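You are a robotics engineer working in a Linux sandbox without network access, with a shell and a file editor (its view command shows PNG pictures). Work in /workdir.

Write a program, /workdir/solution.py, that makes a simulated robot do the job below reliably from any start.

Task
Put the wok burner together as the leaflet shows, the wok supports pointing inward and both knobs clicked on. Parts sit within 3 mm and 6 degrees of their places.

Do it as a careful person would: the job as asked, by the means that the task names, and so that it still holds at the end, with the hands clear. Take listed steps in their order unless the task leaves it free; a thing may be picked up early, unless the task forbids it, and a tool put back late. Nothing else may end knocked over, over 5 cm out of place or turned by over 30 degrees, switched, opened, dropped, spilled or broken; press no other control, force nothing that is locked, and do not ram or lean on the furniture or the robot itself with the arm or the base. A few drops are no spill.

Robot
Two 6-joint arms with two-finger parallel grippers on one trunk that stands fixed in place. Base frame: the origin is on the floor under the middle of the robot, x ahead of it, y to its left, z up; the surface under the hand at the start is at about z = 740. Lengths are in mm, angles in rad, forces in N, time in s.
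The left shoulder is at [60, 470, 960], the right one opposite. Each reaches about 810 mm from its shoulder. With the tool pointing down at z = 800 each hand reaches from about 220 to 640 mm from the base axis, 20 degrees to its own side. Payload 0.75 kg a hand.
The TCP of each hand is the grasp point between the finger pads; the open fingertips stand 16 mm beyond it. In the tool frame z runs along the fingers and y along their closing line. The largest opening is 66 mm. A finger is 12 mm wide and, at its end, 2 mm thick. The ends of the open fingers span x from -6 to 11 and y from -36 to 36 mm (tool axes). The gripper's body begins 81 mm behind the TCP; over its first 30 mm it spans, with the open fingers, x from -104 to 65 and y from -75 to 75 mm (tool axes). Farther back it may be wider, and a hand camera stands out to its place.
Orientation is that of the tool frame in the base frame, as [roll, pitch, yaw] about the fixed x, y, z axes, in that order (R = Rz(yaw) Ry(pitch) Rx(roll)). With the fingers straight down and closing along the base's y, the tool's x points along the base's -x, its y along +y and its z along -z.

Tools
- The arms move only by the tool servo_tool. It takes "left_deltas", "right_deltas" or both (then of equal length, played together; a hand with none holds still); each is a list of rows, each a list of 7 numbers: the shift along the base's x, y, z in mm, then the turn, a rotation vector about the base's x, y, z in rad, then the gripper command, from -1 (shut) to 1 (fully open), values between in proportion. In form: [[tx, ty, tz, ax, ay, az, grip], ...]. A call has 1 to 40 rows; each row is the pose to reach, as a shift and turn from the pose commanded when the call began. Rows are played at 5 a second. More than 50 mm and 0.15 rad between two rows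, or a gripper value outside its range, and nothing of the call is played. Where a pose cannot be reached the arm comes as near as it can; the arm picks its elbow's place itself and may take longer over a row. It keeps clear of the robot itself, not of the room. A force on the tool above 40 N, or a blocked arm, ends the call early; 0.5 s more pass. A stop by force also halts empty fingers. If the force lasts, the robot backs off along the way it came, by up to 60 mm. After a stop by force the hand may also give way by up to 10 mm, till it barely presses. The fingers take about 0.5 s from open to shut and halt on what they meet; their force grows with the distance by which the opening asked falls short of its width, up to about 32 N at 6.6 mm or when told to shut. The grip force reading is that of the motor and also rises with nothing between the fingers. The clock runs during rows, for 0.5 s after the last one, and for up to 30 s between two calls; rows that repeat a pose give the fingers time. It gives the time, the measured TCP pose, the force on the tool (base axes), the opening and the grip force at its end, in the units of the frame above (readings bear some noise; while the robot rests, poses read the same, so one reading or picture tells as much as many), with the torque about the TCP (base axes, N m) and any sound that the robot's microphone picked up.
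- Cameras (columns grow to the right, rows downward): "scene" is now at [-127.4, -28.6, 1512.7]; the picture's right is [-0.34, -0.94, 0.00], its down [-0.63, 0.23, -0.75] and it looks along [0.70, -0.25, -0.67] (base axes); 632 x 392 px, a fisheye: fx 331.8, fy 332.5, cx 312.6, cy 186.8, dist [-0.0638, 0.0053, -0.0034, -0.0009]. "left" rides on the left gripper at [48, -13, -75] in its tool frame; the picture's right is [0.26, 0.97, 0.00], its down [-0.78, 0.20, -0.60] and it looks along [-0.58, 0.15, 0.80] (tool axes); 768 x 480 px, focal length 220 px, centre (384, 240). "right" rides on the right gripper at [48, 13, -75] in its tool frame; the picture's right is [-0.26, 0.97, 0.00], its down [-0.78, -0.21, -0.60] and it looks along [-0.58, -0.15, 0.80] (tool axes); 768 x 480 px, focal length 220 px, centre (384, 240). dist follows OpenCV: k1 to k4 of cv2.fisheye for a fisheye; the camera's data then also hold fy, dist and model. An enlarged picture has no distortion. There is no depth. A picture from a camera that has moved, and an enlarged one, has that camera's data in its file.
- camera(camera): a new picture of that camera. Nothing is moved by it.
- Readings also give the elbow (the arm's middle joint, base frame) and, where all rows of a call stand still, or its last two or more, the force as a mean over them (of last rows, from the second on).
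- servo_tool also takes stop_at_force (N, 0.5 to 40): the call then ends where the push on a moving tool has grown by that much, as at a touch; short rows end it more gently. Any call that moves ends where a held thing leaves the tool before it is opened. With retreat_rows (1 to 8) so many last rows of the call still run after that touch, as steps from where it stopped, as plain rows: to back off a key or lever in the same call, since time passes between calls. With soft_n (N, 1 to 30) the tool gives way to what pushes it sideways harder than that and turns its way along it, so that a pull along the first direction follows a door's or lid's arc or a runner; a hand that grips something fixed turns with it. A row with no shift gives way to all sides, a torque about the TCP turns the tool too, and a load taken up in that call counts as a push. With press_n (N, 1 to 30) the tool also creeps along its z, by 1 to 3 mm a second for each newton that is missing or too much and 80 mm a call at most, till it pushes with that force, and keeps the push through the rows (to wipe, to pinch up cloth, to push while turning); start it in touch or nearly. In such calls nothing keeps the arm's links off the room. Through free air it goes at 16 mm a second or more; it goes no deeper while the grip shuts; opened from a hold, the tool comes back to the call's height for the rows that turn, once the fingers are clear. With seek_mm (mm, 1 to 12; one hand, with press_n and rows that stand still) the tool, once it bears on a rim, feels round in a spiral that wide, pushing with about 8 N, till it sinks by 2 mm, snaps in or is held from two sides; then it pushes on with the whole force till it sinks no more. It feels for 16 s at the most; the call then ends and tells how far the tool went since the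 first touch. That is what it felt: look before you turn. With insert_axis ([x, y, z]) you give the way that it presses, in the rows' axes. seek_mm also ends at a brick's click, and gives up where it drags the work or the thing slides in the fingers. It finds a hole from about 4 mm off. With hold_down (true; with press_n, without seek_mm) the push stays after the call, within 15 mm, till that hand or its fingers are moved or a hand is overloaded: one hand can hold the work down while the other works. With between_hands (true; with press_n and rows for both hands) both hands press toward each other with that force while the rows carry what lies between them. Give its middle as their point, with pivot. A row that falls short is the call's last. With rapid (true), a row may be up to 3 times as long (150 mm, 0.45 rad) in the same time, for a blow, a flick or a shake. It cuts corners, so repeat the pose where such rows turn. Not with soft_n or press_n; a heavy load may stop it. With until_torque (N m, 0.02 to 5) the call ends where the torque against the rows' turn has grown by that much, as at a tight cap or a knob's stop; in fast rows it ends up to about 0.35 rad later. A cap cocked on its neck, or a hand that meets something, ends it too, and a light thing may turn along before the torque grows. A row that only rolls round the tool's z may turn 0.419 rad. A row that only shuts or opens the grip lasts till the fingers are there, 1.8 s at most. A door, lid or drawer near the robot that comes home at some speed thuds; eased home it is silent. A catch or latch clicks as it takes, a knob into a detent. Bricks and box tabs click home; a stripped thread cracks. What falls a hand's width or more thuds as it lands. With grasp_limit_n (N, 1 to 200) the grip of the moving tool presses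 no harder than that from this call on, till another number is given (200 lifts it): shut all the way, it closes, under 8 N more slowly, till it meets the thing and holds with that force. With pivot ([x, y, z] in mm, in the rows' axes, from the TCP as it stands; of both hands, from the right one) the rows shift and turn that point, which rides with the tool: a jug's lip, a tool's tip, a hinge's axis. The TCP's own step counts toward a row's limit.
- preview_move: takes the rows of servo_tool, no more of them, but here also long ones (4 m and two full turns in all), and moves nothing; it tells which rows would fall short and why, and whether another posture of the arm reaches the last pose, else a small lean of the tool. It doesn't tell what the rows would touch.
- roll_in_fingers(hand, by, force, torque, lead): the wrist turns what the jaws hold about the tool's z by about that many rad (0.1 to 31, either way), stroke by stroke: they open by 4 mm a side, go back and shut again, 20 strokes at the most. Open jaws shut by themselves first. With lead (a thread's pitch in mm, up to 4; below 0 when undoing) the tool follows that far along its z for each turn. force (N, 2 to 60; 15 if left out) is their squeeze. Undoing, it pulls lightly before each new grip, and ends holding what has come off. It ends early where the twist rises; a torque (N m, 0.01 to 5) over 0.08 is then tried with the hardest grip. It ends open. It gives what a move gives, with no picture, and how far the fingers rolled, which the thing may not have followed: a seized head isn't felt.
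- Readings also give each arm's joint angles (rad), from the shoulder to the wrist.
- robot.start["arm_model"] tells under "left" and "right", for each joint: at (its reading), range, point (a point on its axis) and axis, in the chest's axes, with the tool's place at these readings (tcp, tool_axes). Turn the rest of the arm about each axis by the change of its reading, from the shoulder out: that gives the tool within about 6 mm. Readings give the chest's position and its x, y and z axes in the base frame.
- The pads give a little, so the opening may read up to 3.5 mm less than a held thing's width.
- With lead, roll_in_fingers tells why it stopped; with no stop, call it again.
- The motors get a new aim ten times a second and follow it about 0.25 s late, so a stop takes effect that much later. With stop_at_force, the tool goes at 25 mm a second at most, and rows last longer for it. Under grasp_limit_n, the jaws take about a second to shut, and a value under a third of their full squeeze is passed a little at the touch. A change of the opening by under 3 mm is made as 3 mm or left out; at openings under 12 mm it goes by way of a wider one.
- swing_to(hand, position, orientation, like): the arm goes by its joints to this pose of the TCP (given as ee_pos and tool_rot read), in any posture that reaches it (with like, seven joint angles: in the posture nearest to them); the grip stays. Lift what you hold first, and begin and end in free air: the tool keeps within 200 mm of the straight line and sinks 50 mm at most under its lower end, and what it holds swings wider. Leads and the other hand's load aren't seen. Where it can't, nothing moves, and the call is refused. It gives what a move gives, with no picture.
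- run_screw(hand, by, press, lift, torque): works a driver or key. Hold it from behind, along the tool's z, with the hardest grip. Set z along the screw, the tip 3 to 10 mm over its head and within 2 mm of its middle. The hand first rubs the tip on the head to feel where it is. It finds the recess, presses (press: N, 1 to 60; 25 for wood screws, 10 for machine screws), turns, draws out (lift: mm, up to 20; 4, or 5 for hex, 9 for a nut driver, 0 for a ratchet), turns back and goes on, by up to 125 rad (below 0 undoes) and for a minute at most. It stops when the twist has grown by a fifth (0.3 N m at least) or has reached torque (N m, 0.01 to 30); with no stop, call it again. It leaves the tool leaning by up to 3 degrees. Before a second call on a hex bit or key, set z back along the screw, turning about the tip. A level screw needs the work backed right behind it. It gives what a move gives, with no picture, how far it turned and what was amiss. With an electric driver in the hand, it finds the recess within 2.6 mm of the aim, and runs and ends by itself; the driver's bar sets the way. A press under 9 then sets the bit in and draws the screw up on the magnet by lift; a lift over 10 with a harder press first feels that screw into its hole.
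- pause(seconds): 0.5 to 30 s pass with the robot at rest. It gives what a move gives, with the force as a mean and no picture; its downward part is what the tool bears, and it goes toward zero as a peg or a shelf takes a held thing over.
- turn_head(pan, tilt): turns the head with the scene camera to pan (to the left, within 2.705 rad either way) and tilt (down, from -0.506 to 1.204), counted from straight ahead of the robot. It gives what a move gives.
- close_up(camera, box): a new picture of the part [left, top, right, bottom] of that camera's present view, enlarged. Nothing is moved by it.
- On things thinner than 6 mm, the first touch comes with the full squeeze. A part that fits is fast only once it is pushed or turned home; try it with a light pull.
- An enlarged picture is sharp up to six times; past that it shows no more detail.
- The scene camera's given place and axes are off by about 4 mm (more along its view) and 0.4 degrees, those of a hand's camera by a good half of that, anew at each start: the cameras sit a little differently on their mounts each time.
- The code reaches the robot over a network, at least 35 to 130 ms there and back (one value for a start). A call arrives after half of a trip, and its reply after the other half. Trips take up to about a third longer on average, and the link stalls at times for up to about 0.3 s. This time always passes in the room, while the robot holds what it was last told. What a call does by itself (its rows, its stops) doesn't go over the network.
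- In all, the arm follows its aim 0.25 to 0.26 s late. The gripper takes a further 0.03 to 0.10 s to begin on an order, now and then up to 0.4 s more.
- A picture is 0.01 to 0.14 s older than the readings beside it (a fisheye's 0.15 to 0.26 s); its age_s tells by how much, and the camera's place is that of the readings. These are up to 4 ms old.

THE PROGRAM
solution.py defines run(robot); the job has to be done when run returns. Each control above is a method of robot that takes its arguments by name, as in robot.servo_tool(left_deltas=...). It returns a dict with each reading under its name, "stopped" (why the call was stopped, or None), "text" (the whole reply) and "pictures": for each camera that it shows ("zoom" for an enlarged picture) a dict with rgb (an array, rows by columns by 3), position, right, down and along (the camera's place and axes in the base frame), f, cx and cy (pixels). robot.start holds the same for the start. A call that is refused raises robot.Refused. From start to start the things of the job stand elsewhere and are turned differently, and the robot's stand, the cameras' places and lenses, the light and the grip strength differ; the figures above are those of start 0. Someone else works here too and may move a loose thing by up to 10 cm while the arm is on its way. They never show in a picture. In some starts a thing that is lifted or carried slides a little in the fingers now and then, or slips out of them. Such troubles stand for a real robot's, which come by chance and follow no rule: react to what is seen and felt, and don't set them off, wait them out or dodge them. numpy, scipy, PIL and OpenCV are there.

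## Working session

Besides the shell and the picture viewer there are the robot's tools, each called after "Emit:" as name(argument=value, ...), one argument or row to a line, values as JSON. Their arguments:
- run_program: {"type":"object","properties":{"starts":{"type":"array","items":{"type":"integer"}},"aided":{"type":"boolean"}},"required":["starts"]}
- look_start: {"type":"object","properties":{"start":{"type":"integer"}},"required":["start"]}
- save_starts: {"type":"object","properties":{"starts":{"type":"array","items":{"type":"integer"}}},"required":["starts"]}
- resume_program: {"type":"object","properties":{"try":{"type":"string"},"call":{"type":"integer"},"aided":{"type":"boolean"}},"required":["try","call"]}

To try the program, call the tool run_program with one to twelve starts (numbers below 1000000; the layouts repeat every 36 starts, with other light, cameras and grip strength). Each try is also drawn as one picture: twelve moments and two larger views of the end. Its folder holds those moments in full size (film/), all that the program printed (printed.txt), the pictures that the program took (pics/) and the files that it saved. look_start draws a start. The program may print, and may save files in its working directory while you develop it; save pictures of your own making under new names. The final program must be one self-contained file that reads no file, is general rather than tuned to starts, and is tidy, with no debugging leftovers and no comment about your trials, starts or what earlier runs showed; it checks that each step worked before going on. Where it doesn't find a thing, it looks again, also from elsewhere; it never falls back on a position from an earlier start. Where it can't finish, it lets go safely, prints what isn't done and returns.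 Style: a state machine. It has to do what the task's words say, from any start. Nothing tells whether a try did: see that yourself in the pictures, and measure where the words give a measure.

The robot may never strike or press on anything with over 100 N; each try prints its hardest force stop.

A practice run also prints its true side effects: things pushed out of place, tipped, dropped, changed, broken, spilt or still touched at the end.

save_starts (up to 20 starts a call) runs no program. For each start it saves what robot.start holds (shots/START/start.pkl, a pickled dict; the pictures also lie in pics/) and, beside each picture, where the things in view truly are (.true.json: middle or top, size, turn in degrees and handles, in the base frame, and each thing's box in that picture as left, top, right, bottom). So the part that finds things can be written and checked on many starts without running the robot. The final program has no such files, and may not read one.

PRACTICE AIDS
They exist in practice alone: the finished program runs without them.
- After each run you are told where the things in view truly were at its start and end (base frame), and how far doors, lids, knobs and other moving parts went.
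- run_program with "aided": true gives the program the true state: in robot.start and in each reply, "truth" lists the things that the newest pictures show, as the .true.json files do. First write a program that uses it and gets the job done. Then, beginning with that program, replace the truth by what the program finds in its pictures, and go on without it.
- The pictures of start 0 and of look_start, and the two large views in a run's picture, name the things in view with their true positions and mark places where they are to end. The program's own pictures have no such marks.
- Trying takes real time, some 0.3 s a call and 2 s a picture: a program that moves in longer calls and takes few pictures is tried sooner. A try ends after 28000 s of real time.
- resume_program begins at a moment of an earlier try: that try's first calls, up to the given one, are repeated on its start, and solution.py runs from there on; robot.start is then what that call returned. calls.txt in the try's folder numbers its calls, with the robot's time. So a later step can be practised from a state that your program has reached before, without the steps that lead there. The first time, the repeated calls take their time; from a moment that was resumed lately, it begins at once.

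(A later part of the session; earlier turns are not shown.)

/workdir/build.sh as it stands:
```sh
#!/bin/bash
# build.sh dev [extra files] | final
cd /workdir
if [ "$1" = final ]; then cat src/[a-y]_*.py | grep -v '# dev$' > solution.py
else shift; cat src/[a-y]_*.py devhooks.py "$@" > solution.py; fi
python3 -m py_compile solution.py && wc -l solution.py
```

```bash
cd /workdir && cat src/f_eyes.py src/h_scene.py | grep -v '# dev$'
```

```text
# ---------------------------------------------------------------- the cameras

TABLE = 740.0


def table_colour(view, middle, half):
    """The colour of the bare table round a place, from a view with untouched colours."""
    marks = np.linspace(-half, half, 40)
    pixels = view.project([[(middle[0] + x, middle[1] + y, TABLE) for x in marks] for y in marks])
    colours = view.sample(pixels)[lookup(view.clear, pixels) > 0.9]
    light = colours.sum(1)
    low, high = np.percentile(light, (50, 85))
    return colours[(light >= low) & (light <= high)].mean(0)


def enlargement(lens, points):
    """The box of a camera's picture that takes in the points."""
    pixels = np.clip(lens.project(points), 0, lens.size - 1)
    low, high = pixels.min(0), pixels.max(0)
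    shape = lens.size if lens.dist is None else np.full(2, lens.size.min())
    half = shape / 2 * np.clip(((high - low) / shape).max(), 0.17, 0.99)
    middle = np.clip((low + high) / 2, half, lens.size - half)
    return np.r_[middle - half, middle + half].tolist()


class HandCamera:
    """Takes a hand's pictures, and learns from what they show where the hand really is."""

    def __init__(self, arm):
        self.arm = arm
        self.lens = View(arm.robot.start["pictures"][arm.side], (1, 1, 1))
        self.given = inv(arm.read) @ self.lens.pose                   # its place on the tool as the robot reads both
        self.mount = self.given                                       # and as it really is
        self.taken = 1
        self.white = np.ones(3)
        self.brightest = arm.robot.start["pictures"][arm.side]["rgb"]
        self.last_joints = arm.joints

    @property
    def fingers(self):
        return finger_shape(self.arm.gap, 1.0), self.arm.tool

    def take(self, points=None):
        """A new picture, enlarged to take in the points if there are any."""
        arm = self.arm
        if points is None:
            picture = arm.robot.camera(camera=arm.side)["pictures"][arm.side]
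        else:
            self.lens.pose = arm.tool @ self.mount
            picture = arm.robot.close_up(camera=arm.side, box=enlargement(self.lens, points))["pictures"]["zoom"]
        view = View(picture, self.white)
        self.steady(view)
        view.pose = arm.tool @ self.mount
        view.screen([self.fingers])
        view.image /= np.clip(np.percentile(view.image[::6, ::6].mean(2), 85), 0.45, 1.1)
        travel = min(norm(arm.joints - self.last_joints), 1.0)
        arm.doubt = arm.doubt + np.diag((CREEP + DRIFT * travel) ** 2)
        self.last_joints = arm.joints
        return view

    def steady(self, view):
        """The camera's place is read with less noise than the tool's, so it stands in for that."""
        change = inv(self.arm.read @ self.given) @ view.pose
        if norm(change[:3, 3]) < 3:
            self.taken = min(self.taken + 1, 20)
            self.given = self.given @ pose(change[:3, 3] / self.taken, rot(rotvec(change) / self.taken))
        self.arm.read = view.pose @ inv(self.given)

    def adjust(self, place):
        """Takes the table's colour from round a place, and the camera's true mount from the open fingers."""
        picture = self.arm.robot.camera(camera=self.arm.side)["pictures"][self.arm.side]
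        view = View(picture, (1, 1, 1))
        view.screen([self.fingers])
        self.white = table_colour(view, place, 150)
        self.brightest = np.maximum(self.brightest, picture["rgb"])       # of all that is dark, only the fingers stay
        view = View({**picture, "rgb": self.brightest}, self.white)
        view.pose, axes = self.given, np.kron(np.eye(2), self.given[:3, :3])
        starts = [pose(axes[:3, :3] @ shift) for shift in itertools.product((-3, 0, 3), (-3, 0, 3), (-5, 0, 5))]
        covariance = axes @ spread(2, 3.5, 0.2, 0.2) @ axes.T
        match = search(view, [(finger_shape(self.arm.gap), np.eye(4))], view.eye, covariance, starts)
        if match.quality > 0.5:
            self.mount = inv(match.motion) @ self.given

    def locate(self, view, thing, looseness, screens=(), span=0.0, yaws=(0.0,), least=0.4, riders=()):
        """Fits the thing, with any that ride on it, and shares the difference between its pose and the arm's errors."""
        arm, pivot, shape = self.arm, thing.middle, thing.kind.shape
        bodies, screens = [thing.body, *(rider.body for rider in riders)], [self.fingers, *screens]
        J = arm.jacobian(pivot)
        covariance = J @ arm.doubt @ J.T + looseness
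        starts, step = [np.eye(4)], max(2.5, span / 12)
        if span:
            found = scan(view, shape, [twist(thing.middle, 0, UP * yaw) @ thing.pose for yaw in yaws], span, step)[0]
            starts.append(found @ inv(thing.pose))
        reaches = 2 * step, step, 1.2, 0.8
        match = best_of(fit(view, bodies, pivot, covariance, reaches, screens, start) for start in starts)
        glimpse = thing.kind is FRAME and match.count < 80          # a single rail would fit in many places
        if match.quality < (0.5 if span else 0.35) and not glimpse:
            doubt = arm.doubt + np.diag((MISREADING / 3) ** 2)
            wider = J @ doubt @ J.T + looseness
            asides = itertools.product((-9, -4.5, 0, 4.5, 9), repeat=2)
            starts = starts[1:] + [pose(view.pose[:3, :2] @ aside) for aside in asides]
            other = search(view, bodies, pivot, wider, starts, screens)
            if other.quality > match.quality + 0.15:
                match, covariance, arm.doubt = other, wider, doubt
        if match.quality < least:
            return 0.0
        weights = np.linalg.solve(covariance, np.r_[apply(match.motion, pivot) - pivot, rotvec(match.motion)])
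        moved = twist(pivot, *np.split(looseness @ weights, 2))
        tool = moved @ inv(match.motion) @ arm.tool
        arm.offset = arm.offset - (arm.doubt @ J.T @ weights)[6:]
        arm.errors = arm.errors + arm.solve(tool) - arm.joints
        blend = covariance + np.linalg.inv(match.information + 1e-6 * np.eye(6))
        arm.doubt = arm.doubt - arm.doubt @ J.T @ np.linalg.solve(blend, J @ arm.doubt)
        view.pose = arm.tool @ self.mount
        thing.pose = moved @ thing.pose
        return match.quality

    def measure(self, view, kind, grasp, screens=()):
        """How a held part lies in the fingers: the tool's pose in the part's frame, and how well that fits.

        If it is not where it was, it may have slid down, swung about the line between the pads, or sagged."""
        tool = self.arm.tool
        part, pivot = tool @ inv(grasp), apply(tool, PINCH)
        bodies, screens = [(kind.shape, part)], [self.fingers, *screens]
        best = fit(view, bodies, pivot, spread(0.8, 0.8, 1.2, 1.2), (2, 1.2, 0.8), screens)
        if best.quality < 0.6:
            starts = [twist(pivot, -UP * slide, tool[:3, 1] * swing * DEG)
                      for slide in (0, 4, 8, -3) for swing in (0, -7, 7, -14, 14, -22, 22)]
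            if kind.wall:
                sags = itertools.product((-8, -4, 4, 8), (-6, 0, 6), (0,))
                starts += [twist(pivot, 0, tool[:3, :3] @ sag * DEG) for sag in sags]
            other = search(view, bodies, pivot, spread(1.5, 2, 3, 3), starts, screens)
            best = other if other.quality > best.quality + 0.15 else best
        return inv(best.motion @ part) @ tool, best.quality


# ---------------------------------------------------------------- what stands where

WORKTOP = np.array([[-222.0, -540.0], [460.0, 540.0]])        # its corners, seen from the frame
STANDING = spread(5, 0.3, 0.2, 5)
PAINTED = {BLACK: (HEAD, SUPPORT, BLACK_KNOB), BRASS: (LARGE_CAP, SMALL_CAP), RED: (RED_KNOB,)}

Sighting = collections.namedtuple("Sighting", "quality thing")


def settle(view, kind, T, screens, covariance=STANDING):
    """Fits a thing that lies about at T, and tells how well it fits."""
    thing = Thing(kind, T)
    match = fit(view, [thing.body], thing.middle, covariance, (8, 4, 2.5, 1.5), screens)
    shift = (apply(match.motion, thing.middle) - thing.middle) * [1, 1, 0]
    thing.pose = twist(thing.middle, shift, UP * yaw_of(match.motion)) @ T
    return Sighting(match.quality, thing)


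def seek(view, kind, place, span, yaws, screens, rest=np.eye(4), covariance=STANDING):
    """The best sighting of a kind of thing within span of a place."""
    poses = [upright(*place[:2], TABLE, yaw) @ rest for yaw in yaws]
    return settle(view, kind, scan(view, kind.shape, poses, span, max(3, span / 12))[0], screens, covariance)


def recognise(view, kind, place, span, rests, screens, covariance=STANDING):
    """The best sighting of a kind of thing near a place, in any of the rests and at any turn."""
    sightings = []
    for rest in rests:
        yaws = kind.yaws(10 * DEG) if abs(rest[2, 2]) > 0.98 else HEADINGS[::2]
        for group in np.array_split(yaws, len(yaws) // 12 + 1):
            sightings.append(seek(view, kind, place, span, group, screens, rest, covariance))
    return best_of(sightings)


class Scene:
    def __init__(self, robot):
        self.robot = robot
        self.platform = Thing(PLATFORM, upright(0, 0, TABLE))
        self.frame = self.leaflet = self.room = self.lens = None
        self.parts = []
        self.fallen = set()               # the kinds of which a part may have fallen over

    @property
    def things(self):
        return [thing for thing in (self.frame, self.leaflet, self.room, self.platform, *self.parts) if thing]

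    def seated(self, kind):
        return [part for part in self.parts if part.kind is kind and part.seat is not None]

    def loose(self, kind=None):
        return [part for part in self.parts if kind in (None, part.kind) and part.seat is None]

    def missing(self, kind):
        return kind.count - len(self.seated(kind)) - len(self.loose(kind))

    def screens(self, *without):
        """The bodies that may hide something."""
        bodies = [thing.body for thing in self.things if thing not in (self.room, self.platform, *without)]
        return bodies + [(PLATFORM.shape, shifted(self.platform.pose, (-7, 0, -6)))]

    def on_worktop(self, points):
        local = apply(inv(self.frame.pose), points)[..., :2]
        return ((local > WORKTOP[0]) & (local < WORKTOP[1])).all(-1)

    def picture(self, points=None):
        """A picture of the scene camera, enlarged to take in the points if there are any."""
        if points is None:
            picture = self.robot.camera(camera="scene")["pictures"]["scene"]
            view = self.lens = View(picture, (1, 1, 1))
        else:
            picture = self.robot.close_up(camera="scene", box=enlargement(self.lens, points))["pictures"]["zoom"]
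            view = View(picture, (1, 1, 1))
            view.screen([thing.body for thing in (self.leaflet,) if thing])
        middle = (420, -50) if points is None else np.mean(points, 0)
        return View(picture, table_colour(view, middle, 190))

    def find_frame(self):
        """Finds the frame and the leaflet behind it. What is on the frame goes with it."""
        view = self.picture()
        poses = [upright(450, y, TABLE, yaw) for y in (-250, 0, 250) for yaw in np.arange(-40, 50, 10) * DEG]
        rough = Thing(FRAME, scan(view, FRAME.shape, poses, 220, 12)[0])
        view = self.picture(rough.bounds(50))
        mounted = [part for part in self.parts if part.seat is not None]
        screens = [(part.kind.shape, rough.pose @ inv(self.frame.pose) @ part.pose) for part in mounted]
        quarters = [rough.pose @ upright(0, 0, 0, k * math.pi / 2) for k in range(4)]
        frame = best_of(settle(view, FRAME, T, screens) for T in quarters).thing
        quality, frame = settle(view, FRAME, frame.pose, screens)
        if quality < 0.35:
            return False
        for part in mounted:
            part.pose = frame.pose @ inv(self.frame.pose) @ part.pose
        self.frame, self.room = frame, Thing(SURROUNDINGS, frame.pose)
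        guess = frame.pose @ pose((260, 0, 0))
        view = self.picture(apply(guess, list(itertools.product((-40, 140), (-310, 310), (0, 280)))))
        yaws = yaw_of(guess) + np.arange(-9, 10, 3) * DEG
        self.leaflet = seek(view, LEAFLET, guess[:, 3], 110, yaws, [frame.body]).thing
        return True

    def unchanged(self):
        """Whether one picture still shows the frame and each loose part where they were."""
        view = self.picture()
        scores = [scan(view, thing.kind.shape, [thing.pose], 9, 3)[1] for thing in (self.frame, *self.loose())]
        if scores[0] < 0.1:
            self.find_frame()
        return min(scores) > 0.1

    def twists(self, parts):
        """By what angle the scene camera shows each part that is on the frame turned from its believed pose."""
        view = self.picture(self.frame.bounds(0))
        frame = settle(view, FRAME, self.frame.pose, self.screens(self.frame)).thing
        view.pose = self.frame.pose @ inv(frame.pose) @ view.pose
        matches = [fit(view, [part.body], part.pose[:3, 3], spread(1.5, 1, 0.5, 5), (6, 3, 1.5), self.screens(part))
                   for part in parts]
        return [yaw_of(match.motion) if match.quality > 0.3 else 0.0 for match in matches]

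    def survey(self):
        """Finds the loose parts anew. Those that the scene camera cannot see are believed to be where they were."""
        before = self.loose()
        self.parts = [part for part in self.parts if part not in before]
        for y in (-330, 330, 0):
            corners = list(itertools.product((-222, 400), (y - 220, y + 220), (0, 50)))
            view = self.picture(apply(self.frame.pose, corners))
            self.take_stock(view)
        for part in before:
            counts = [len(Contour(self.lens, [part.body], screens).points) for screens in (self.screens(), ())]
            if self.missing(part.kind) and counts[0] < 0.6 * counts[1] and self.is_free(part):
                self.parts.append(part)

    def is_free(self, part):
        """Whether no other part is known to stand in its place."""
        return all(norm(part.middle - other.middle) > 22 for other in self.loose())

    def take_stock(self, view, in_front=()):
        """Adds the missing parts that the view shows on the worktop."""
        def note(sighting):
            quality, part = sighting
            whole = in_front or view.shows(view.project(part.bounds(0))).all()
            clear = quality > (0.4 if part.kind.shape.faint else 0.6)
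            if clear and whole and self.missing(part.kind) and self.on_worktop(part.middle) and self.is_free(part):
                self.parts.append(part)
                view.screen([part.body])

        view.screen([*in_front, *self.screens()])
        places = apply(self.frame.pose, [(x, y, 0) for x in range(-140, 400, 120) for y in range(-480, 481, 120)])
        places = places[view.shows(view.project(places))]
        for kind in (RING, PAN):
            if self.missing(kind):
                rough = [scan(view, kind.shape, [pose(place)], 88, 8) for place in places]
                rough = sorted(rough, key=lambda found: -found[1])[:4]
                if rough:
                    note(best_of(settle(view, kind, T, [*in_front, *self.screens()]) for T, _ in rough))
        pixels = np.stack(np.meshgrid(*map(np.arange, view.size)), -1)
        places = view.on_plane(pixels, TABLE + 15)
        depths = (places - view.eye) @ view.pose[:3, 2]
        for paint, kinds in PAINTED.items():
            blobs = (view.map(paint, 1.0) > 0.5) & self.on_worktop(places) & (depths > 0)
            for _ in range(14):
                if not any(self.missing(kind) for kind in kinds):
                    break
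                unexplained = (blobs & (view.clear > 0.5)).astype(np.uint8)
                girth = cv2.distanceTransform(unexplained, cv2.DIST_L2, 3) * depths / view.f
                peak = np.unravel_index(girth.argmax(), girth.shape)
                if girth[peak] < 4.5:
                    break
                screens = [*in_front, *self.screens()]
                sightings = [recognise(view, kind, places[peak], 55 if kind is HEAD else 15, [rest], screens)
                             for kind in kinds for rest in kind.rests[:None if kind in self.fallen else 1]]
                note(max(sightings, key=lambda sighting: sighting.quality + 0.05 * sighting.thing.stands))
                blobs &= np.linalg.norm(places - places[peak], axis=2) > 20
```

```bash
cd /workdir && head -3 src/d_parts.py | cat -A | cut -c1-60; sed -i '1s/^/\n/' src/d_parts.py; ./build.sh final; python3 chk.py; python3 - <<'E'
L=open('/workdir/solution.py').read().split('\n')
for i,l in enumerate(L):
    if (l.startswith('# -----') or l.startswith('def ') or l.startswith('class ') or l.startswith('@')) and i>2:
        prev=L[i-1]
        if prev.startswith('@') or prev.startswith('#'): continue
        if not (L[i-1]=='' and (L[i-2]=='' or L[i-2].startswith('# ----'))): print(i+1,l)
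    if l=='' and L[i-1]=='' and L[i-2]=='': print('3 blanks',i+1)
    if l!=l.rstrip(): print('trail',i+1)
E
grep -n -E "trace|show\(|log_fit|flush_logs|print|open\(|truth" solution.py; rm -rf src_040; cp -r src src_040; cp solution.py final_040.py
```

```text
$
# ----------------------------------------------------------
$
2267 solution.py
stored never read []
undefined set()
long []
2256:                print(f"not done: {missing} x {kind.name}")
```

Emit:
run_program(
  starts=[32,33,34,35,1001,1006,1011,1016,1021,1026],
)

```text
start 32: the program ran to its end; ended at 827 s after 504 calls; force stops 0; side effects: none; picture: runs/041_start32/film.png
truly, at the start (base frame, mm): enamel drip pan middle [483.0, -321.0, 749.0], turned -92.0 degrees; burner head middle [286.0, 159.0, 767.0], turned 165.0 degrees; small flame cap middle [349.0, -411.0, 752.0], turned -109.0 degrees; small flame cap middle [239.0, 2.0, 752.0], turned -180.0 degrees; small flame cap middle [290.0, -200.0, 752.0], turned -166.0 degrees; small flame cap middle [400.0, -444.0, 752.0], turned 118.0 degrees; small flame cap middle [379.0, -206.0, 752.0], turned 109.0 degrees; small flame cap middle [347.0, -506.0, 752.0], turned -110.0 degrees; large flame cap middle [234.0, -427.0, 752.0], turned -20.0 degrees; wind ring middle [481.0, 173.0, 770.0], turned -89.0 degrees; wok support middle [490.0, -485.0, 757.0], turned 116.0 degrees; wok support middle [303.0, -298.0, 757.0], turned 72.0 degrees; wok support middle [612.0, 402.0, 757.0], turned -91.0 degrees; wok support middle [460.0, 386.0, 757.0], turned 142.0 degrees; red valve knob middle [359.0, 390.0, 751.0], turned 31.0 degrees; black valve knob middle [344.0, 276.0, 751.0], turned -137.0 degrees
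truly, at the end (base frame, mm): enamel drip pan middle [407.0, -45.0, 773.0], turned -82.0 degrees; burner head middle [406.0, -45.0, 794.0], turned -150.0 degrees; small flame cap middle [406.0, -91.0, 818.0], turned -64.0 degrees; small flame cap middle [406.0, 0.0, 818.0], turned -40.0 degrees; small flame cap middle [445.0, -69.0, 818.0], turned -156.0 degrees; small flame cap middle [366.0, -23.0, 818.0], turned 50.0 degrees; small flame cap middle [446.0, -23.0, 818.0], turned 64.0 degrees; small flame cap middle [366.0, -68.0, 818.0], turned -50.0 degrees; large flame cap middle [406.0, -45.0, 818.0], turned 125.0 degrees; wind ring middle [406.0, -46.0, 794.0], turned -99.0 degrees; wok support middle [478.0, -118.0, 827.0], turned -45.0 degrees; wok support middle [334.0, -117.0, 827.0], turned -135.0 degrees; wok support middle [334.0, 28.0, 827.0], turned 135.0 degrees; wok support middle [479.0, 27.0, 827.0], turned 45.0 degrees; red valve knob middle [282.0, -11.0, 782.0], turned -114.0 degrees; black valve knob middle [282.0, -79.0, 782.0], turned 135.0 degrees

start 33: the program ran to its end; ended at 954 s after 590 calls; force stops 0; side effects: none; picture: runs/041_start33/film.png
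truly, at the start (base frame, mm): enamel drip pan middle [482.0, -333.0, 749.0], turned -47.0 degrees; burner head middle [295.0, 148.0, 767.0], turned -178.0 degrees; small flame cap middle [268.0, -304.0, 752.0], turned -8.0 degrees; small flame cap middle [323.0, -278.0, 752.0], turned -76.0 degrees; small flame cap middle [330.0, -425.0, 752.0], turned -37.0 degrees; small flame cap middle [482.0, -518.0, 752.0], turned 165.0 degrees; small flame cap middle [319.0, -340.0, 752.0], turned -33.0 degrees; small flame cap middle [257.0, -465.0, 752.0], turned -162.0 degrees; large flame cap middle [228.0, -49.0, 752.0], turned -120.0 degrees; wind ring middle [473.0, 137.0, 770.0], turned -92.0 degrees; wok support middle [325.0, -561.0, 757.0], turned 70.0 degrees; wok support middle [561.0, -496.0, 757.0], turned 33.0 degrees; wok support middle [635.0, 260.0, 757.0], turned 98.0 degrees; wok support middle [310.0, 293.0, 757.0], turned -99.0 degrees; red valve knob middle [362.0, 381.0, 751.0], turned 176.0 degrees; black valve knob middle [507.0, 394.0, 751.0], turned 104.0 degrees
truly, at the end (base frame, mm): enamel drip pan middle [407.0, -95.0, 773.0], turned 16.0 degrees; burner head middle [406.0, -95.0, 794.0], turned 150.0 degrees; small flame cap middle [407.0, -140.0, 818.0], turned 10.0 degrees; small flame cap middle [446.0, -72.0, 818.0], turned -55.0 degrees; small flame cap middle [406.0, -49.0, 818.0], turned 84.0 degrees; small flame cap middle [446.0, -117.0, 818.0], turned -75.0 degrees; small flame cap middle [366.0, -72.0, 818.0], turned 62.0 degrees; small flame cap middle [367.0, -117.0, 818.0], turned -115.0 degrees; large flame cap middle [406.0, -95.0, 818.0], turned 110.0 degrees; wind ring middle [406.0, -96.0, 794.0], turned -157.0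 degrees; wok support middle [479.0, -167.0, 827.0], turned -45.0 degrees; wok support middle [479.0, -22.0, 827.0], turned 45.0 degrees; wok support middle [333.0, -23.0, 827.0], turned 135.0 degrees; wok support middle [333.0, -168.0, 827.0], turned -135.0 degrees; red valve knob middle [282.0, -61.0, 782.0], turned 31.0 degrees; black valve knob middle [282.0, -129.0, 782.0], turned 104.0 degrees

start 34: the program ran to its end; ended at 922 s after 557 calls; force stops 0; side effects: none; picture: runs/041_start34/film.png
truly, at the start (base frame, mm): enamel drip pan middle [519.0, -310.0, 749.0], turned -93.0 degrees; burner head middle [271.0, 119.0, 767.0], turned 86.0 degrees; small flame cap middle [285.0, -370.0, 752.0], turned 94.0 degrees; small flame cap middle [423.0, -574.0, 752.0], turned -81.0 degrees; small flame cap middle [327.0, -304.0, 752.0], turned 160.0 degrees; small flame cap middle [243.0, -491.0, 752.0], turned -115.0 degrees; small flame cap middle [232.0, -120.0, 752.0], turned -106.0 degrees; small flame cap middle [275.0, -414.0, 752.0], turned 100.0 degrees; large flame cap middle [225.0, -318.0, 752.0], turned -58.0 degrees; wind ring middle [462.0, 132.0, 770.0], turned -94.0 degrees; wok support middle [334.0, -486.0, 757.0], turned 20.0 degrees; wok support middle [461.0, -447.0, 757.0], turned 20.0 degrees; wok support middle [632.0, 245.0, 757.0], turned 16.0 degrees; wok support middle [474.0, 307.0, 757.0], turned 161.0 degrees; red valve knob middle [256.0, 268.0, 751.0], turned 142.0 degrees; black valve knob middle [317.0, 369.0, 751.0], turned -126.0 degrees
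truly, at the end (base frame, mm): enamel drip pan middle [406.0, -94.0, 773.0], turned -62.0 degrees; burner head middle [406.0, -95.0, 794.0], turned 90.0 degrees; small flame cap middle [406.0, -48.0, 818.0], turned 7.0 degrees; small flame cap middle [445.0, -72.0, 818.0], turned 59.0 degrees; small flame cap middle [445.0, -117.0, 818.0], turned -121.0 degrees; small flame cap middle [406.0, -140.0, 818.0], turned -60.0 degrees; small flame cap middle [366.0, -117.0, 818.0], turned 119.0 degrees; small flame cap middle [365.0, -72.0, 818.0], turned -150.0 degrees; large flame cap middle [406.0, -94.0, 818.0], turned -177.0 degrees; wind ring middle [407.0, -96.0, 794.0], turned -154.0 degrees; wok support middle [333.0, -168.0, 827.0], turned -135.0 degrees; wok support middle [479.0, -23.0, 827.0], turned 46.0 degrees; wok support middle [479.0, -168.0, 827.0], turned -45.0 degrees; wok support middle [334.0, -23.0, 827.0], turned 135.0 degrees; red valve knob middle [282.0, -61.0, 782.0], turned -54.0 degrees; black valve knob middle [282.0, -129.0, 782.0], turned 109.0 degrees

start 35: the program ran to its end; ended at 1012 s after 551 calls; force stops 0; side effects: none; picture: runs/041_start35/film.png
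truly, at the start (base frame, mm): enamel drip pan middle [442.0, -299.0, 749.0], turned -88.0 degrees; burner head middle [340.0, 137.0, 767.0], turned -67.0 degrees; small flame cap middle [283.0, -52.0, 752.0], turned 7.0 degrees; small flame cap middle [504.0, -457.0, 752.0], turned -22.0 degrees; small flame cap middle [310.0, -288.0, 752.0], turned -52.0 degrees; small flame cap middle [368.0, -551.0, 752.0], turned 162.0 degrees; small flame cap middle [614.0, -109.0, 752.0], turned -174.0 degrees; large flame cap middle [332.0, -492.0, 752.0], turned -140.0 degrees; wind ring middle [526.0, 125.0, 770.0], turned -90.0 degrees; wok support middle [415.0, -460.0, 757.0], turned -8.0 degrees; wok support middle [590.0, -462.0, 757.0], turned -173.0 degrees; wok support middle [568.0, 260.0, 757.0], turned 7.0 degrees; wok support middle [521.0, 361.0, 757.0], turned 141.0 degrees; red valve knob middle [353.0, 248.0, 751.0], turned 170.0 degrees; black valve knob middle [308.0, 342.0, 751.0], turned -61.0 degrees; burner frame middle [440.0, -95.0, 785.0], turned -90.0 degrees
truly, at the end (base frame, mm): enamel drip pan middle [457.0, -95.0, 773.0], turned -91.0 degrees; burner head middle [456.0, -96.0, 794.0], turned -30.0 degrees; small flame cap middle [456.0, -49.0, 818.0], turned -78.0 degrees; small flame cap middle [497.0, -119.0, 818.0], turned 91.0 degrees; small flame cap middle [417.0, -73.0, 819.0], turned -70.0 degrees; small flame cap middle [496.0, -72.0, 818.0], turned 134.0 degrees; small flame cap middle [417.0, -118.0, 819.0], turned -116.0 degrees; small flame cap middle [456.0, -142.0, 818.0], turned -96.0 degrees; large flame cap middle [457.0, -95.0, 818.0], turned -158.0 degrees; wind ring middle [455.0, -94.0, 794.0], turned -74.0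 degrees; wok support middle [383.0, -168.0, 827.0], turned -135.0 degrees; wok support middle [529.0, -168.0, 827.0], turned -45.0 degrees; wok support middle [529.0, -23.0, 827.0], turned 46.0 degrees; wok support middle [384.0, -22.0, 827.0], turned 135.0 degrees; red valve knob middle [332.0, -61.0, 782.0], turned 115.0 degrees; black valve knob middle [332.0, -129.0, 782.0], turned 164.0 degrees

start 1001: the program ran to its end; ended at 1267 s after 511 calls; force stops 0; side effects: none; picture: runs/041_start1001/film.png
truly, at the start (base frame, mm): enamel drip pan middle [652.0, -342.0, 749.0], turned -178.0 degrees; burner head middle [384.0, 260.0, 767.0], turned -87.0 degrees; small flame cap middle [327.0, 47.0, 752.0], turned 111.0 degrees; small flame cap middle [310.0, 149.0, 752.0], turned -167.0 degrees; small flame cap middle [534.0, -152.0, 752.0], turned -42.0 degrees; small flame cap middle [387.0, -141.0, 752.0], turned 45.0 degrees; small flame cap middle [352.0, -212.0, 752.0], turned -40.0 degrees; small flame cap middle [459.0, -324.0, 752.0], turned -171.0 degrees; large flame cap middle [379.0, -296.0, 752.0], turned 32.0 degrees; wind ring middle [591.0, 360.0, 770.0], turned 102.0 degrees; wok support middle [445.0, -122.0, 757.0], turned 93.0 degrees; wok support middle [471.0, -392.0, 757.0], turned 35.0 degrees; wok support middle [524.0, 520.0, 757.0], turned -82.0 degrees; wok support middle [447.0, 496.0, 757.0], turned -75.0 degrees; red valve knob middle [580.0, 217.0, 751.0], turned -161.0 degrees; black valve knob middle [421.0, 370.0, 751.0], turned 16.0 degrees
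truly, at the end (base frame, mm): enamel drip pan middle [514.0, -189.0, 765.0], turned -141.0 degrees; burner head middle [384.0, 260.0, 767.0], turned -87.0 degrees; small flame cap middle [327.0, 47.0, 752.0], turned 111.0 degrees; small flame cap middle [310.0, 149.0, 752.0], turned -167.0 degrees; small flame cap middle [524.0, -136.0, 752.0], turned -31.0 degrees; small flame cap middle [387.0, -141.0, 752.0], turned 45.0 degrees; small flame cap middle [352.0, -212.0, 752.0], turned -40.0 degrees; small flame cap middle [459.0, -324.0, 752.0], turned -171.0 degrees; large flame cap middle [379.0, -296.0, 752.0], turned 32.0 degrees; wind ring middle [591.0, 360.0, 770.0], turned 102.0 degrees; wok support middle [446.0, -128.0, 752.0], turned 93.0 degrees; wok support middle [471.0, -392.0, 757.0], turned 35.0 degrees; wok support middle [524.0, 520.0, 757.0], turned -82.0 degrees; wok support middle [447.0, 496.0, 757.0], turned -75.0 degrees; red valve knob middle [580.0, 217.0, 751.0], turned -161.0 degrees; black valve knob middle [421.0, 370.0, 751.0], turned 16.0 degrees
not done: 1 x drip pan
not done: 1 x burner head
not done: 1 x large cap
not done: 6 x small cap
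not done: 1 x wind ring
not done: 4 x wok support
not done: 1 x red knob
not done: 1 x black knob

start 1006: the program ran to its end; ended at 903 s after 553 calls; force stops 0; side effects: none; picture: runs/041_start1006/film.png
truly, at the start (base frame, mm): enamel drip pan middle [519.0, -310.0, 749.0], turned -93.0 degrees; burner head middle [271.0, 119.0, 767.0], turned 86.0 degrees; small flame cap middle [285.0, -370.0, 752.0], turned 94.0 degrees; small flame cap middle [423.0, -574.0, 752.0], turned -81.0 degrees; small flame cap middle [327.0, -304.0, 752.0], turned 160.0 degrees; small flame cap middle [243.0, -491.0, 752.0], turned -115.0 degrees; small flame cap middle [232.0, -120.0, 752.0], turned -106.0 degrees; small flame cap middle [275.0, -414.0, 752.0], turned 100.0 degrees; large flame cap middle [225.0, -318.0, 752.0], turned -58.0 degrees; wind ring middle [462.0, 132.0, 770.0], turned -94.0 degrees; wok support middle [334.0, -486.0, 757.0], turned 20.0 degrees; wok support middle [461.0, -447.0, 757.0], turned 20.0 degrees; wok support middle [632.0, 245.0, 757.0], turned 16.0 degrees; wok support middle [474.0, 307.0, 757.0], turned 161.0 degrees; red valve knob middle [256.0, 268.0, 751.0], turned 142.0 degrees; black valve knob middle [317.0, 369.0, 751.0], turned -126.0 degrees
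truly, at the end (base frame, mm): enamel drip pan middle [407.0, -95.0, 773.0], turned -82.0 degrees; burner head middle [406.0, -95.0, 794.0], turned 89.0 degrees; small flame cap middle [406.0, -49.0, 818.0], turned 178.0 degrees; small flame cap middle [446.0, -73.0, 818.0], turned 63.0 degrees; small flame cap middle [445.0, -119.0, 818.0], turned -122.0 degrees; small flame cap middle [405.0, -141.0, 818.0], turned -57.0 degrees; small flame cap middle [366.0, -117.0, 818.0], turned 141.0 degrees; small flame cap middle [367.0, -71.0, 818.0], turned 99.0 degrees; large flame cap middle [405.0, -95.0, 818.0], turned -173.0 degrees; wind ring middle [406.0, -95.0, 794.0], turned -154.0 degrees; wok support middle [333.0, -168.0, 827.0], turned -135.0 degrees; wok support middle [479.0, -22.0, 827.0], turned 45.0 degrees; wok support middle [479.0, -168.0, 827.0], turned -45.0 degrees; wok support middle [334.0, -22.0, 827.0], turned 135.0 degrees; red valve knob middle [282.0, -61.0, 782.0], turned -4.0 degrees; black valve knob middle [282.0, -129.0, 782.0], turned 110.0 degrees

start 1011: the program ran to its end; ended at 905 s after 544 calls; force stops 0; side effects: none; picture: runs/041_start1011/film.png
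truly, at the start (base frame, mm): enamel drip pan middle [619.0, -253.0, 749.0], turned -83.0 degrees; burner head middle [412.0, 225.0, 767.0], turned -101.0 degrees; small flame cap middle [465.0, -354.0, 752.0], turned -138.0 degrees; small flame cap middle [488.0, -523.0, 752.0], turned 156.0 degrees; small flame cap middle [436.0, -254.0, 752.0], turned -112.0 degrees; small flame cap middle [365.0, -191.0, 752.0], turned -2.0 degrees; small flame cap middle [392.0, -374.0, 752.0], turned 18.0 degrees; small flame cap middle [317.0, -48.0, 752.0], turned -55.0 degrees; large flame cap middle [416.0, -488.0, 752.0], turned 150.0 degrees; wind ring middle [593.0, 213.0, 770.0], turned -102.0 degrees; wok support middle [552.0, -435.0, 757.0], turned -94.0 degrees; wok support middle [665.0, -409.0, 757.0], turned 20.0 degrees; wok support middle [395.0, 380.0, 757.0], turned -133.0 degrees; wok support middle [488.0, 381.0, 757.0], turned 107.0 degrees; red valve knob middle [388.0, 102.0, 751.0], turned -8.0 degrees; black valve knob middle [647.0, 406.0, 751.0], turned -121.0 degrees
truly, at the end (base frame, mm): enamel drip pan middle [507.0, -46.0, 773.0], turned -68.0 degrees; burner head middle [505.0, -45.0, 794.0], turned -150.0 degrees; small flame cap middle [466.0, -22.0, 818.0], turned -74.0 degrees; small flame cap middle [506.0, 1.0, 818.0], turned -67.0 degrees; small flame cap middle [545.0, -22.0, 818.0], turned -20.0 degrees; small flame cap middle [505.0, -91.0, 818.0], turned 64.0 degrees; small flame cap middle [466.0, -68.0, 818.0], turned -41.0 degrees; small flame cap middle [545.0, -68.0, 818.0], turned -61.0 degrees; large flame cap middle [505.0, -45.0, 818.0], turned -84.0 degrees; wind ring middle [505.0, -44.0, 794.0], turned -167.0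 degrees; wok support middle [433.0, -118.0, 827.0], turned -135.0 degrees; wok support middle [578.0, -118.0, 827.0], turned -45.0 degrees; wok support middle [579.0, 28.0, 827.0], turned 44.0 degrees; wok support middle [433.0, 28.0, 827.0], turned 135.0 degrees; red valve knob middle [382.0, -11.0, 782.0], turned 51.0 degrees; black valve knob middle [382.0, -79.0, 782.0], turned -153.0 degrees

start 1016: the program ran to its end; ended at 784 s after 507 calls; force stops 0; side effects: none; picture: runs/041_start1016/film.png
truly, at the start (base frame, mm): enamel drip pan middle [529.0, -209.0, 749.0], turned -96.0 degrees; burner head middle [379.0, 257.0, 767.0], turned -179.0 degrees; small flame cap middle [280.0, -1.0, 752.0], turned -118.0 degrees; small flame cap middle [401.0, -245.0, 752.0], turned 106.0 degrees; small flame cap middle [351.0, -216.0, 752.0], turned -139.0 degrees; small flame cap middle [339.0, -146.0, 752.0], turned -152.0 degrees; small flame cap middle [377.0, -447.0, 752.0], turned 77.0 degrees; small flame cap middle [659.0, -472.0, 752.0], turned -54.0 degrees; large flame cap middle [482.0, -389.0, 752.0], turned 179.0 degrees; wind ring middle [574.0, 335.0, 770.0], turned 178.0 degrees; wok support middle [362.0, -310.0, 757.0], turned -153.0 degrees; wok support middle [603.0, -340.0, 757.0], turned -23.0 degrees; wok support middle [398.0, 452.0, 757.0], turned -141.0 degrees; wok support middle [653.0, 489.0, 757.0], turned -26.0 degrees; red valve knob middle [340.0, 366.0, 751.0], turned 84.0 degrees; black valve knob middle [425.0, 369.0, 751.0], turned -114.0 degrees
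truly, at the end (base frame, mm): enamel drip pan middle [456.0, 6.0, 773.0], turned -92.0 degrees; burner head middle [456.0, 5.0, 794.0], turned -151.0 degrees; small flame cap middle [457.0, 51.0, 818.0], turned -173.0 degrees; small flame cap middle [456.0, -41.0, 818.0], turned -166.0 degrees; small flame cap middle [416.0, -17.0, 818.0], turned -53.0 degrees; small flame cap middle [495.0, -19.0, 818.0], turned 91.0 degrees; small flame cap middle [417.0, 29.0, 818.0], turned -152.0 degrees; small flame cap middle [497.0, 27.0, 818.0], turned 26.0 degrees; large flame cap middle [457.0, 5.0, 818.0], turned -76.0 degrees; wind ring middle [456.0, 4.0, 794.0], turned 128.0 degrees; wok support middle [383.0, -67.0, 827.0], turned -135.0 degrees; wok support middle [529.0, -68.0, 827.0], turned -44.0 degrees; wok support middle [384.0, 78.0, 827.0], turned 135.0 degrees; wok support middle [528.0, 78.0, 827.0], turned 45.0 degrees; red valve knob middle [332.0, 39.0, 782.0], turned -50.0 degrees; black valve knob middle [332.0, -29.0, 782.0], turned -109.0 degrees

start 1021: the program ran to its end; ended at 1166 s after 683 calls; force stops 0; side effects: none; picture: runs/041_start1021/film.png
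truly, at the start (base frame, mm): enamel drip pan middle [641.0, -319.0, 749.0], turned -104.0 degrees; burner head middle [480.0, 120.0, 767.0], turned -81.0 degrees; small flame cap middle [496.0, -307.0, 752.0], turned 115.0 degrees; small flame cap middle [422.0, -411.0, 752.0], turned 37.0 degrees; small flame cap middle [482.0, -550.0, 752.0], turned -163.0 degrees; small flame cap middle [530.0, -455.0, 752.0], turned -141.0 degrees; small flame cap middle [406.0, -339.0, 752.0], turned -67.0 degrees; small flame cap middle [389.0, -530.0, 752.0], turned 156.0 degrees; large flame cap middle [417.0, -273.0, 752.0], turned 90.0 degrees; wind ring middle [649.0, 122.0, 770.0], turned -176.0 degrees; wok support middle [606.0, -496.0, 757.0], turned -26.0 degrees; wok support middle [735.0, -556.0, 757.0], turned 88.0 degrees; wok support middle [452.0, 356.0, 757.0], turned -111.0 degrees; wok support middle [367.0, 114.0, 757.0], turned 96.0 degrees; red valve knob middle [590.0, 363.0, 751.0], turned -31.0 degrees; black valve knob middle [475.0, 235.0, 751.0], turned -102.0 degrees
truly, at the end (base frame, mm): enamel drip pan middle [557.0, -94.0, 773.0], turned -84.0 degrees; burner head middle [555.0, -95.0, 794.0], turned -149.0 degrees; small flame cap middle [595.0, -72.0, 818.0], turned 65.0 degrees; small flame cap middle [556.0, -141.0, 818.0], turned 7.0 degrees; small flame cap middle [595.0, -118.0, 818.0], turned -156.0 degrees; small flame cap middle [555.0, -50.0, 818.0], turned -136.0 degrees; small flame cap middle [515.0, -73.0, 818.0], turned -152.0 degrees; small flame cap middle [516.0, -119.0, 818.0], turned 127.0 degrees; large flame cap middle [555.0, -96.0, 818.0], turned 20.0 degrees; wind ring middle [556.0, -95.0, 794.0], turned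 153.0 degrees; wok support middle [483.0, -167.0, 827.0], turned -135.0 degrees; wok support middle [629.0, -22.0, 827.0], turned 45.0 degrees; wok support middle [628.0, -168.0, 827.0], turned -45.0 degrees; wok support middle [484.0, -22.0, 827.0], turned 135.0 degrees; red valve knob middle [432.0, -61.0, 782.0], turned -10.0 degrees; black valve knob middle [432.0, -129.0, 782.0], turned -46.0 degrees

start 1026: the program ran to its end; ended at 1111 s after 602 calls; force stops 0; side effects: none; picture: runs/041_start1026/film.png
truly, at the start (base frame, mm): enamel drip pan middle [501.0, -368.0, 749.0], turned -87.0 degrees; burner head middle [302.0, 129.0, 767.0], turned -159.0 degrees; small flame cap middle [280.0, -298.0, 752.0], turned -50.0 degrees; small flame cap middle [262.0, -447.0, 752.0], turned -175.0 degrees; small flame cap middle [276.0, -539.0, 752.0], turned 157.0 degrees; small flame cap middle [230.0, -507.0, 752.0], turned -180.0 degrees; small flame cap middle [577.0, -104.0, 752.0], turned 45.0 degrees; small flame cap middle [334.0, -492.0, 752.0], turned -18.0 degrees; large flame cap middle [422.0, -594.0, 752.0], turned 71.0 degrees; wind ring middle [504.0, 65.0, 770.0], turned -89.0 degrees; wok support middle [254.0, -625.0, 757.0], turned 63.0 degrees; wok support middle [632.0, -496.0, 757.0], turned -156.0 degrees; wok support middle [606.0, 218.0, 757.0], turned 84.0 degrees; wok support middle [440.0, 322.0, 757.0], turned 41.0 degrees; red valve knob middle [319.0, 232.0, 751.0], turned 74.0 degrees; black valve knob middle [260.0, 283.0, 751.0], turned -65.0 degrees
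truly, at the end (base frame, mm): enamel drip pan middle [407.0, -146.0, 773.0], turned -46.0 degrees; burner head middle [406.0, -145.0, 794.0], turned -151.0 degrees; small flame cap middle [405.0, -191.0, 818.0], turned -26.0 degrees; small flame cap middle [446.0, -123.0, 818.0], turned -131.0 degrees; small flame cap middle [366.0, -167.0, 819.0], turned -139.0 degrees; small flame cap middle [407.0, -98.0, 818.0], turned -78.0 degrees; small flame cap middle [366.0, -121.0, 819.0], turned -25.0 degrees; small flame cap middle [445.0, -168.0, 818.0], turned -14.0 degrees; large flame cap middle [405.0, -145.0, 818.0], turned 135.0 degrees; wind ring middle [405.0, -145.0, 794.0], turned -133.0 degrees; wok support middle [334.0, -218.0, 827.0], turned -135.0 degrees; wok support middle [479.0, -72.0, 827.0], turned 45.0 degrees; wok support middle [333.0, -72.0, 827.0], turned 135.0 degrees; wok support middle [479.0, -217.0, 827.0], turned -45.0 degrees; red valve knob middle [282.0, -111.0, 782.0], turned 13.0 degrees; black valve knob middle [282.0, -179.0, 782.0], turned -87.0 degrees
```

View /workdir/runs/041_start1001/film.png

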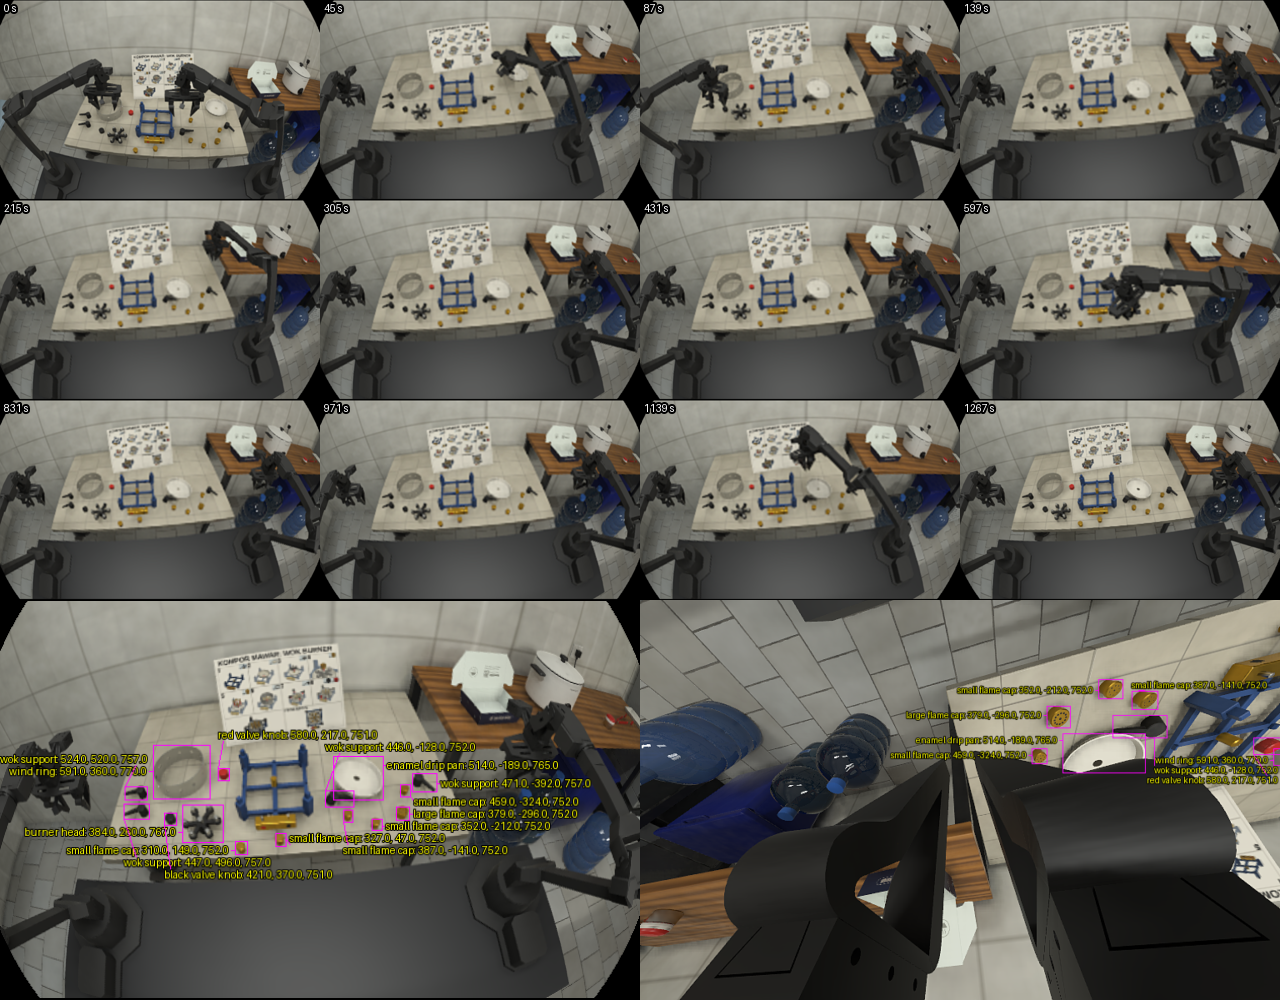

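```bash
cd /workdir; ls runs/041_start1001; cut -c1-200 runs/041_start1001/calls.txt | head -90
```

```text
calls.txt
film
film.png
pics
printed.txt
solution.py
1 1.6 s swing_to
2 3.8 s swing_to
3 5.0 s turn_head
4 5.0 s camera
5 6.9 s close_up
6 7.4 s close_up
7 7.7 s close_up
8 11.3 s close_up
9 15.8 s close_up
10 22.3 s servo_tool
11 22.3 s camera
12 22.8 s camera
13 26.4 s servo_tool
14 26.4 s camera
15 31.3 s servo_tool
16 32.2 s swing_to
17 36.6 s servo_tool
18 36.6 s camera
19 37.0 s camera
20 40.4 s servo_tool
21 40.4 s camera
22 45.1 s servo_tool
23 45.2 s close_up
24 47.0 s servo_tool
25 47.0 s close_up
26 48.6 s servo_tool
27 49.5 s servo_tool
28 50.9 s servo_tool
29 52.7 s servo_tool
30 54.0 s servo_tool
31 54.1 s close_up
32 56.8 s servo_tool
33 60.0 s servo_tool
34 60.7 s swing_to
35 63.3 s servo_tool
36 64.1 s swing_to
37 64.8 s servo_tool
38 66.2 s servo_tool
39 68.2 s servo_tool
40 71.5 s servo_tool
41 72.4 s swing_to
42 72.4 s close_up
43 76.9 s close_up
44 80.9 s close_up
45 87.0 s servo_tool
46 87.0 s camera
47 91.5 s servo_tool
48 92.3 s swing_to
49 94.7 s servo_tool
50 94.7 s camera
51 98.4 s servo_tool
52 99.2 s swing_to
53 102.2 s servo_tool
54 102.2 s camera
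55 106.2 s servo_tool
56 107.0 s swing_to
57 110.0 s servo_tool
58 110.1 s camera
59 114.0 s servo_tool
60 114.9 s swing_to
61 118.9 s servo_tool
62 118.9 s camera
63 124.7 s servo_tool
64 125.5 s swing_to
65 129.7 s servo_tool
66 129.7 s camera
67 139.4 s servo_tool
68 140.2 s swing_to
69 143.8 s servo_tool
70 143.8 s camera
71 154.3 s servo_tool
72 155.1 s swing_to
73 158.9 s servo_tool
74 159.0 s camera
75 167.4 s servo_tool
76 167.4 s close_up
77 172.6 s servo_tool
78 173.4 s swing_to
79 173.4 s close_up
80 178.6 s close_up
81 183.6 s close_up
82 190.4 s servo_tool
83 190.5 s camera
84 195.0 s servo_tool
85 195.8 s swing_to
86 198.2 s servo_tool
87 198.2 s camera
88 202.5 s servo_tool
89 203.5 s swing_to
90 206.5 s servo_tool
```

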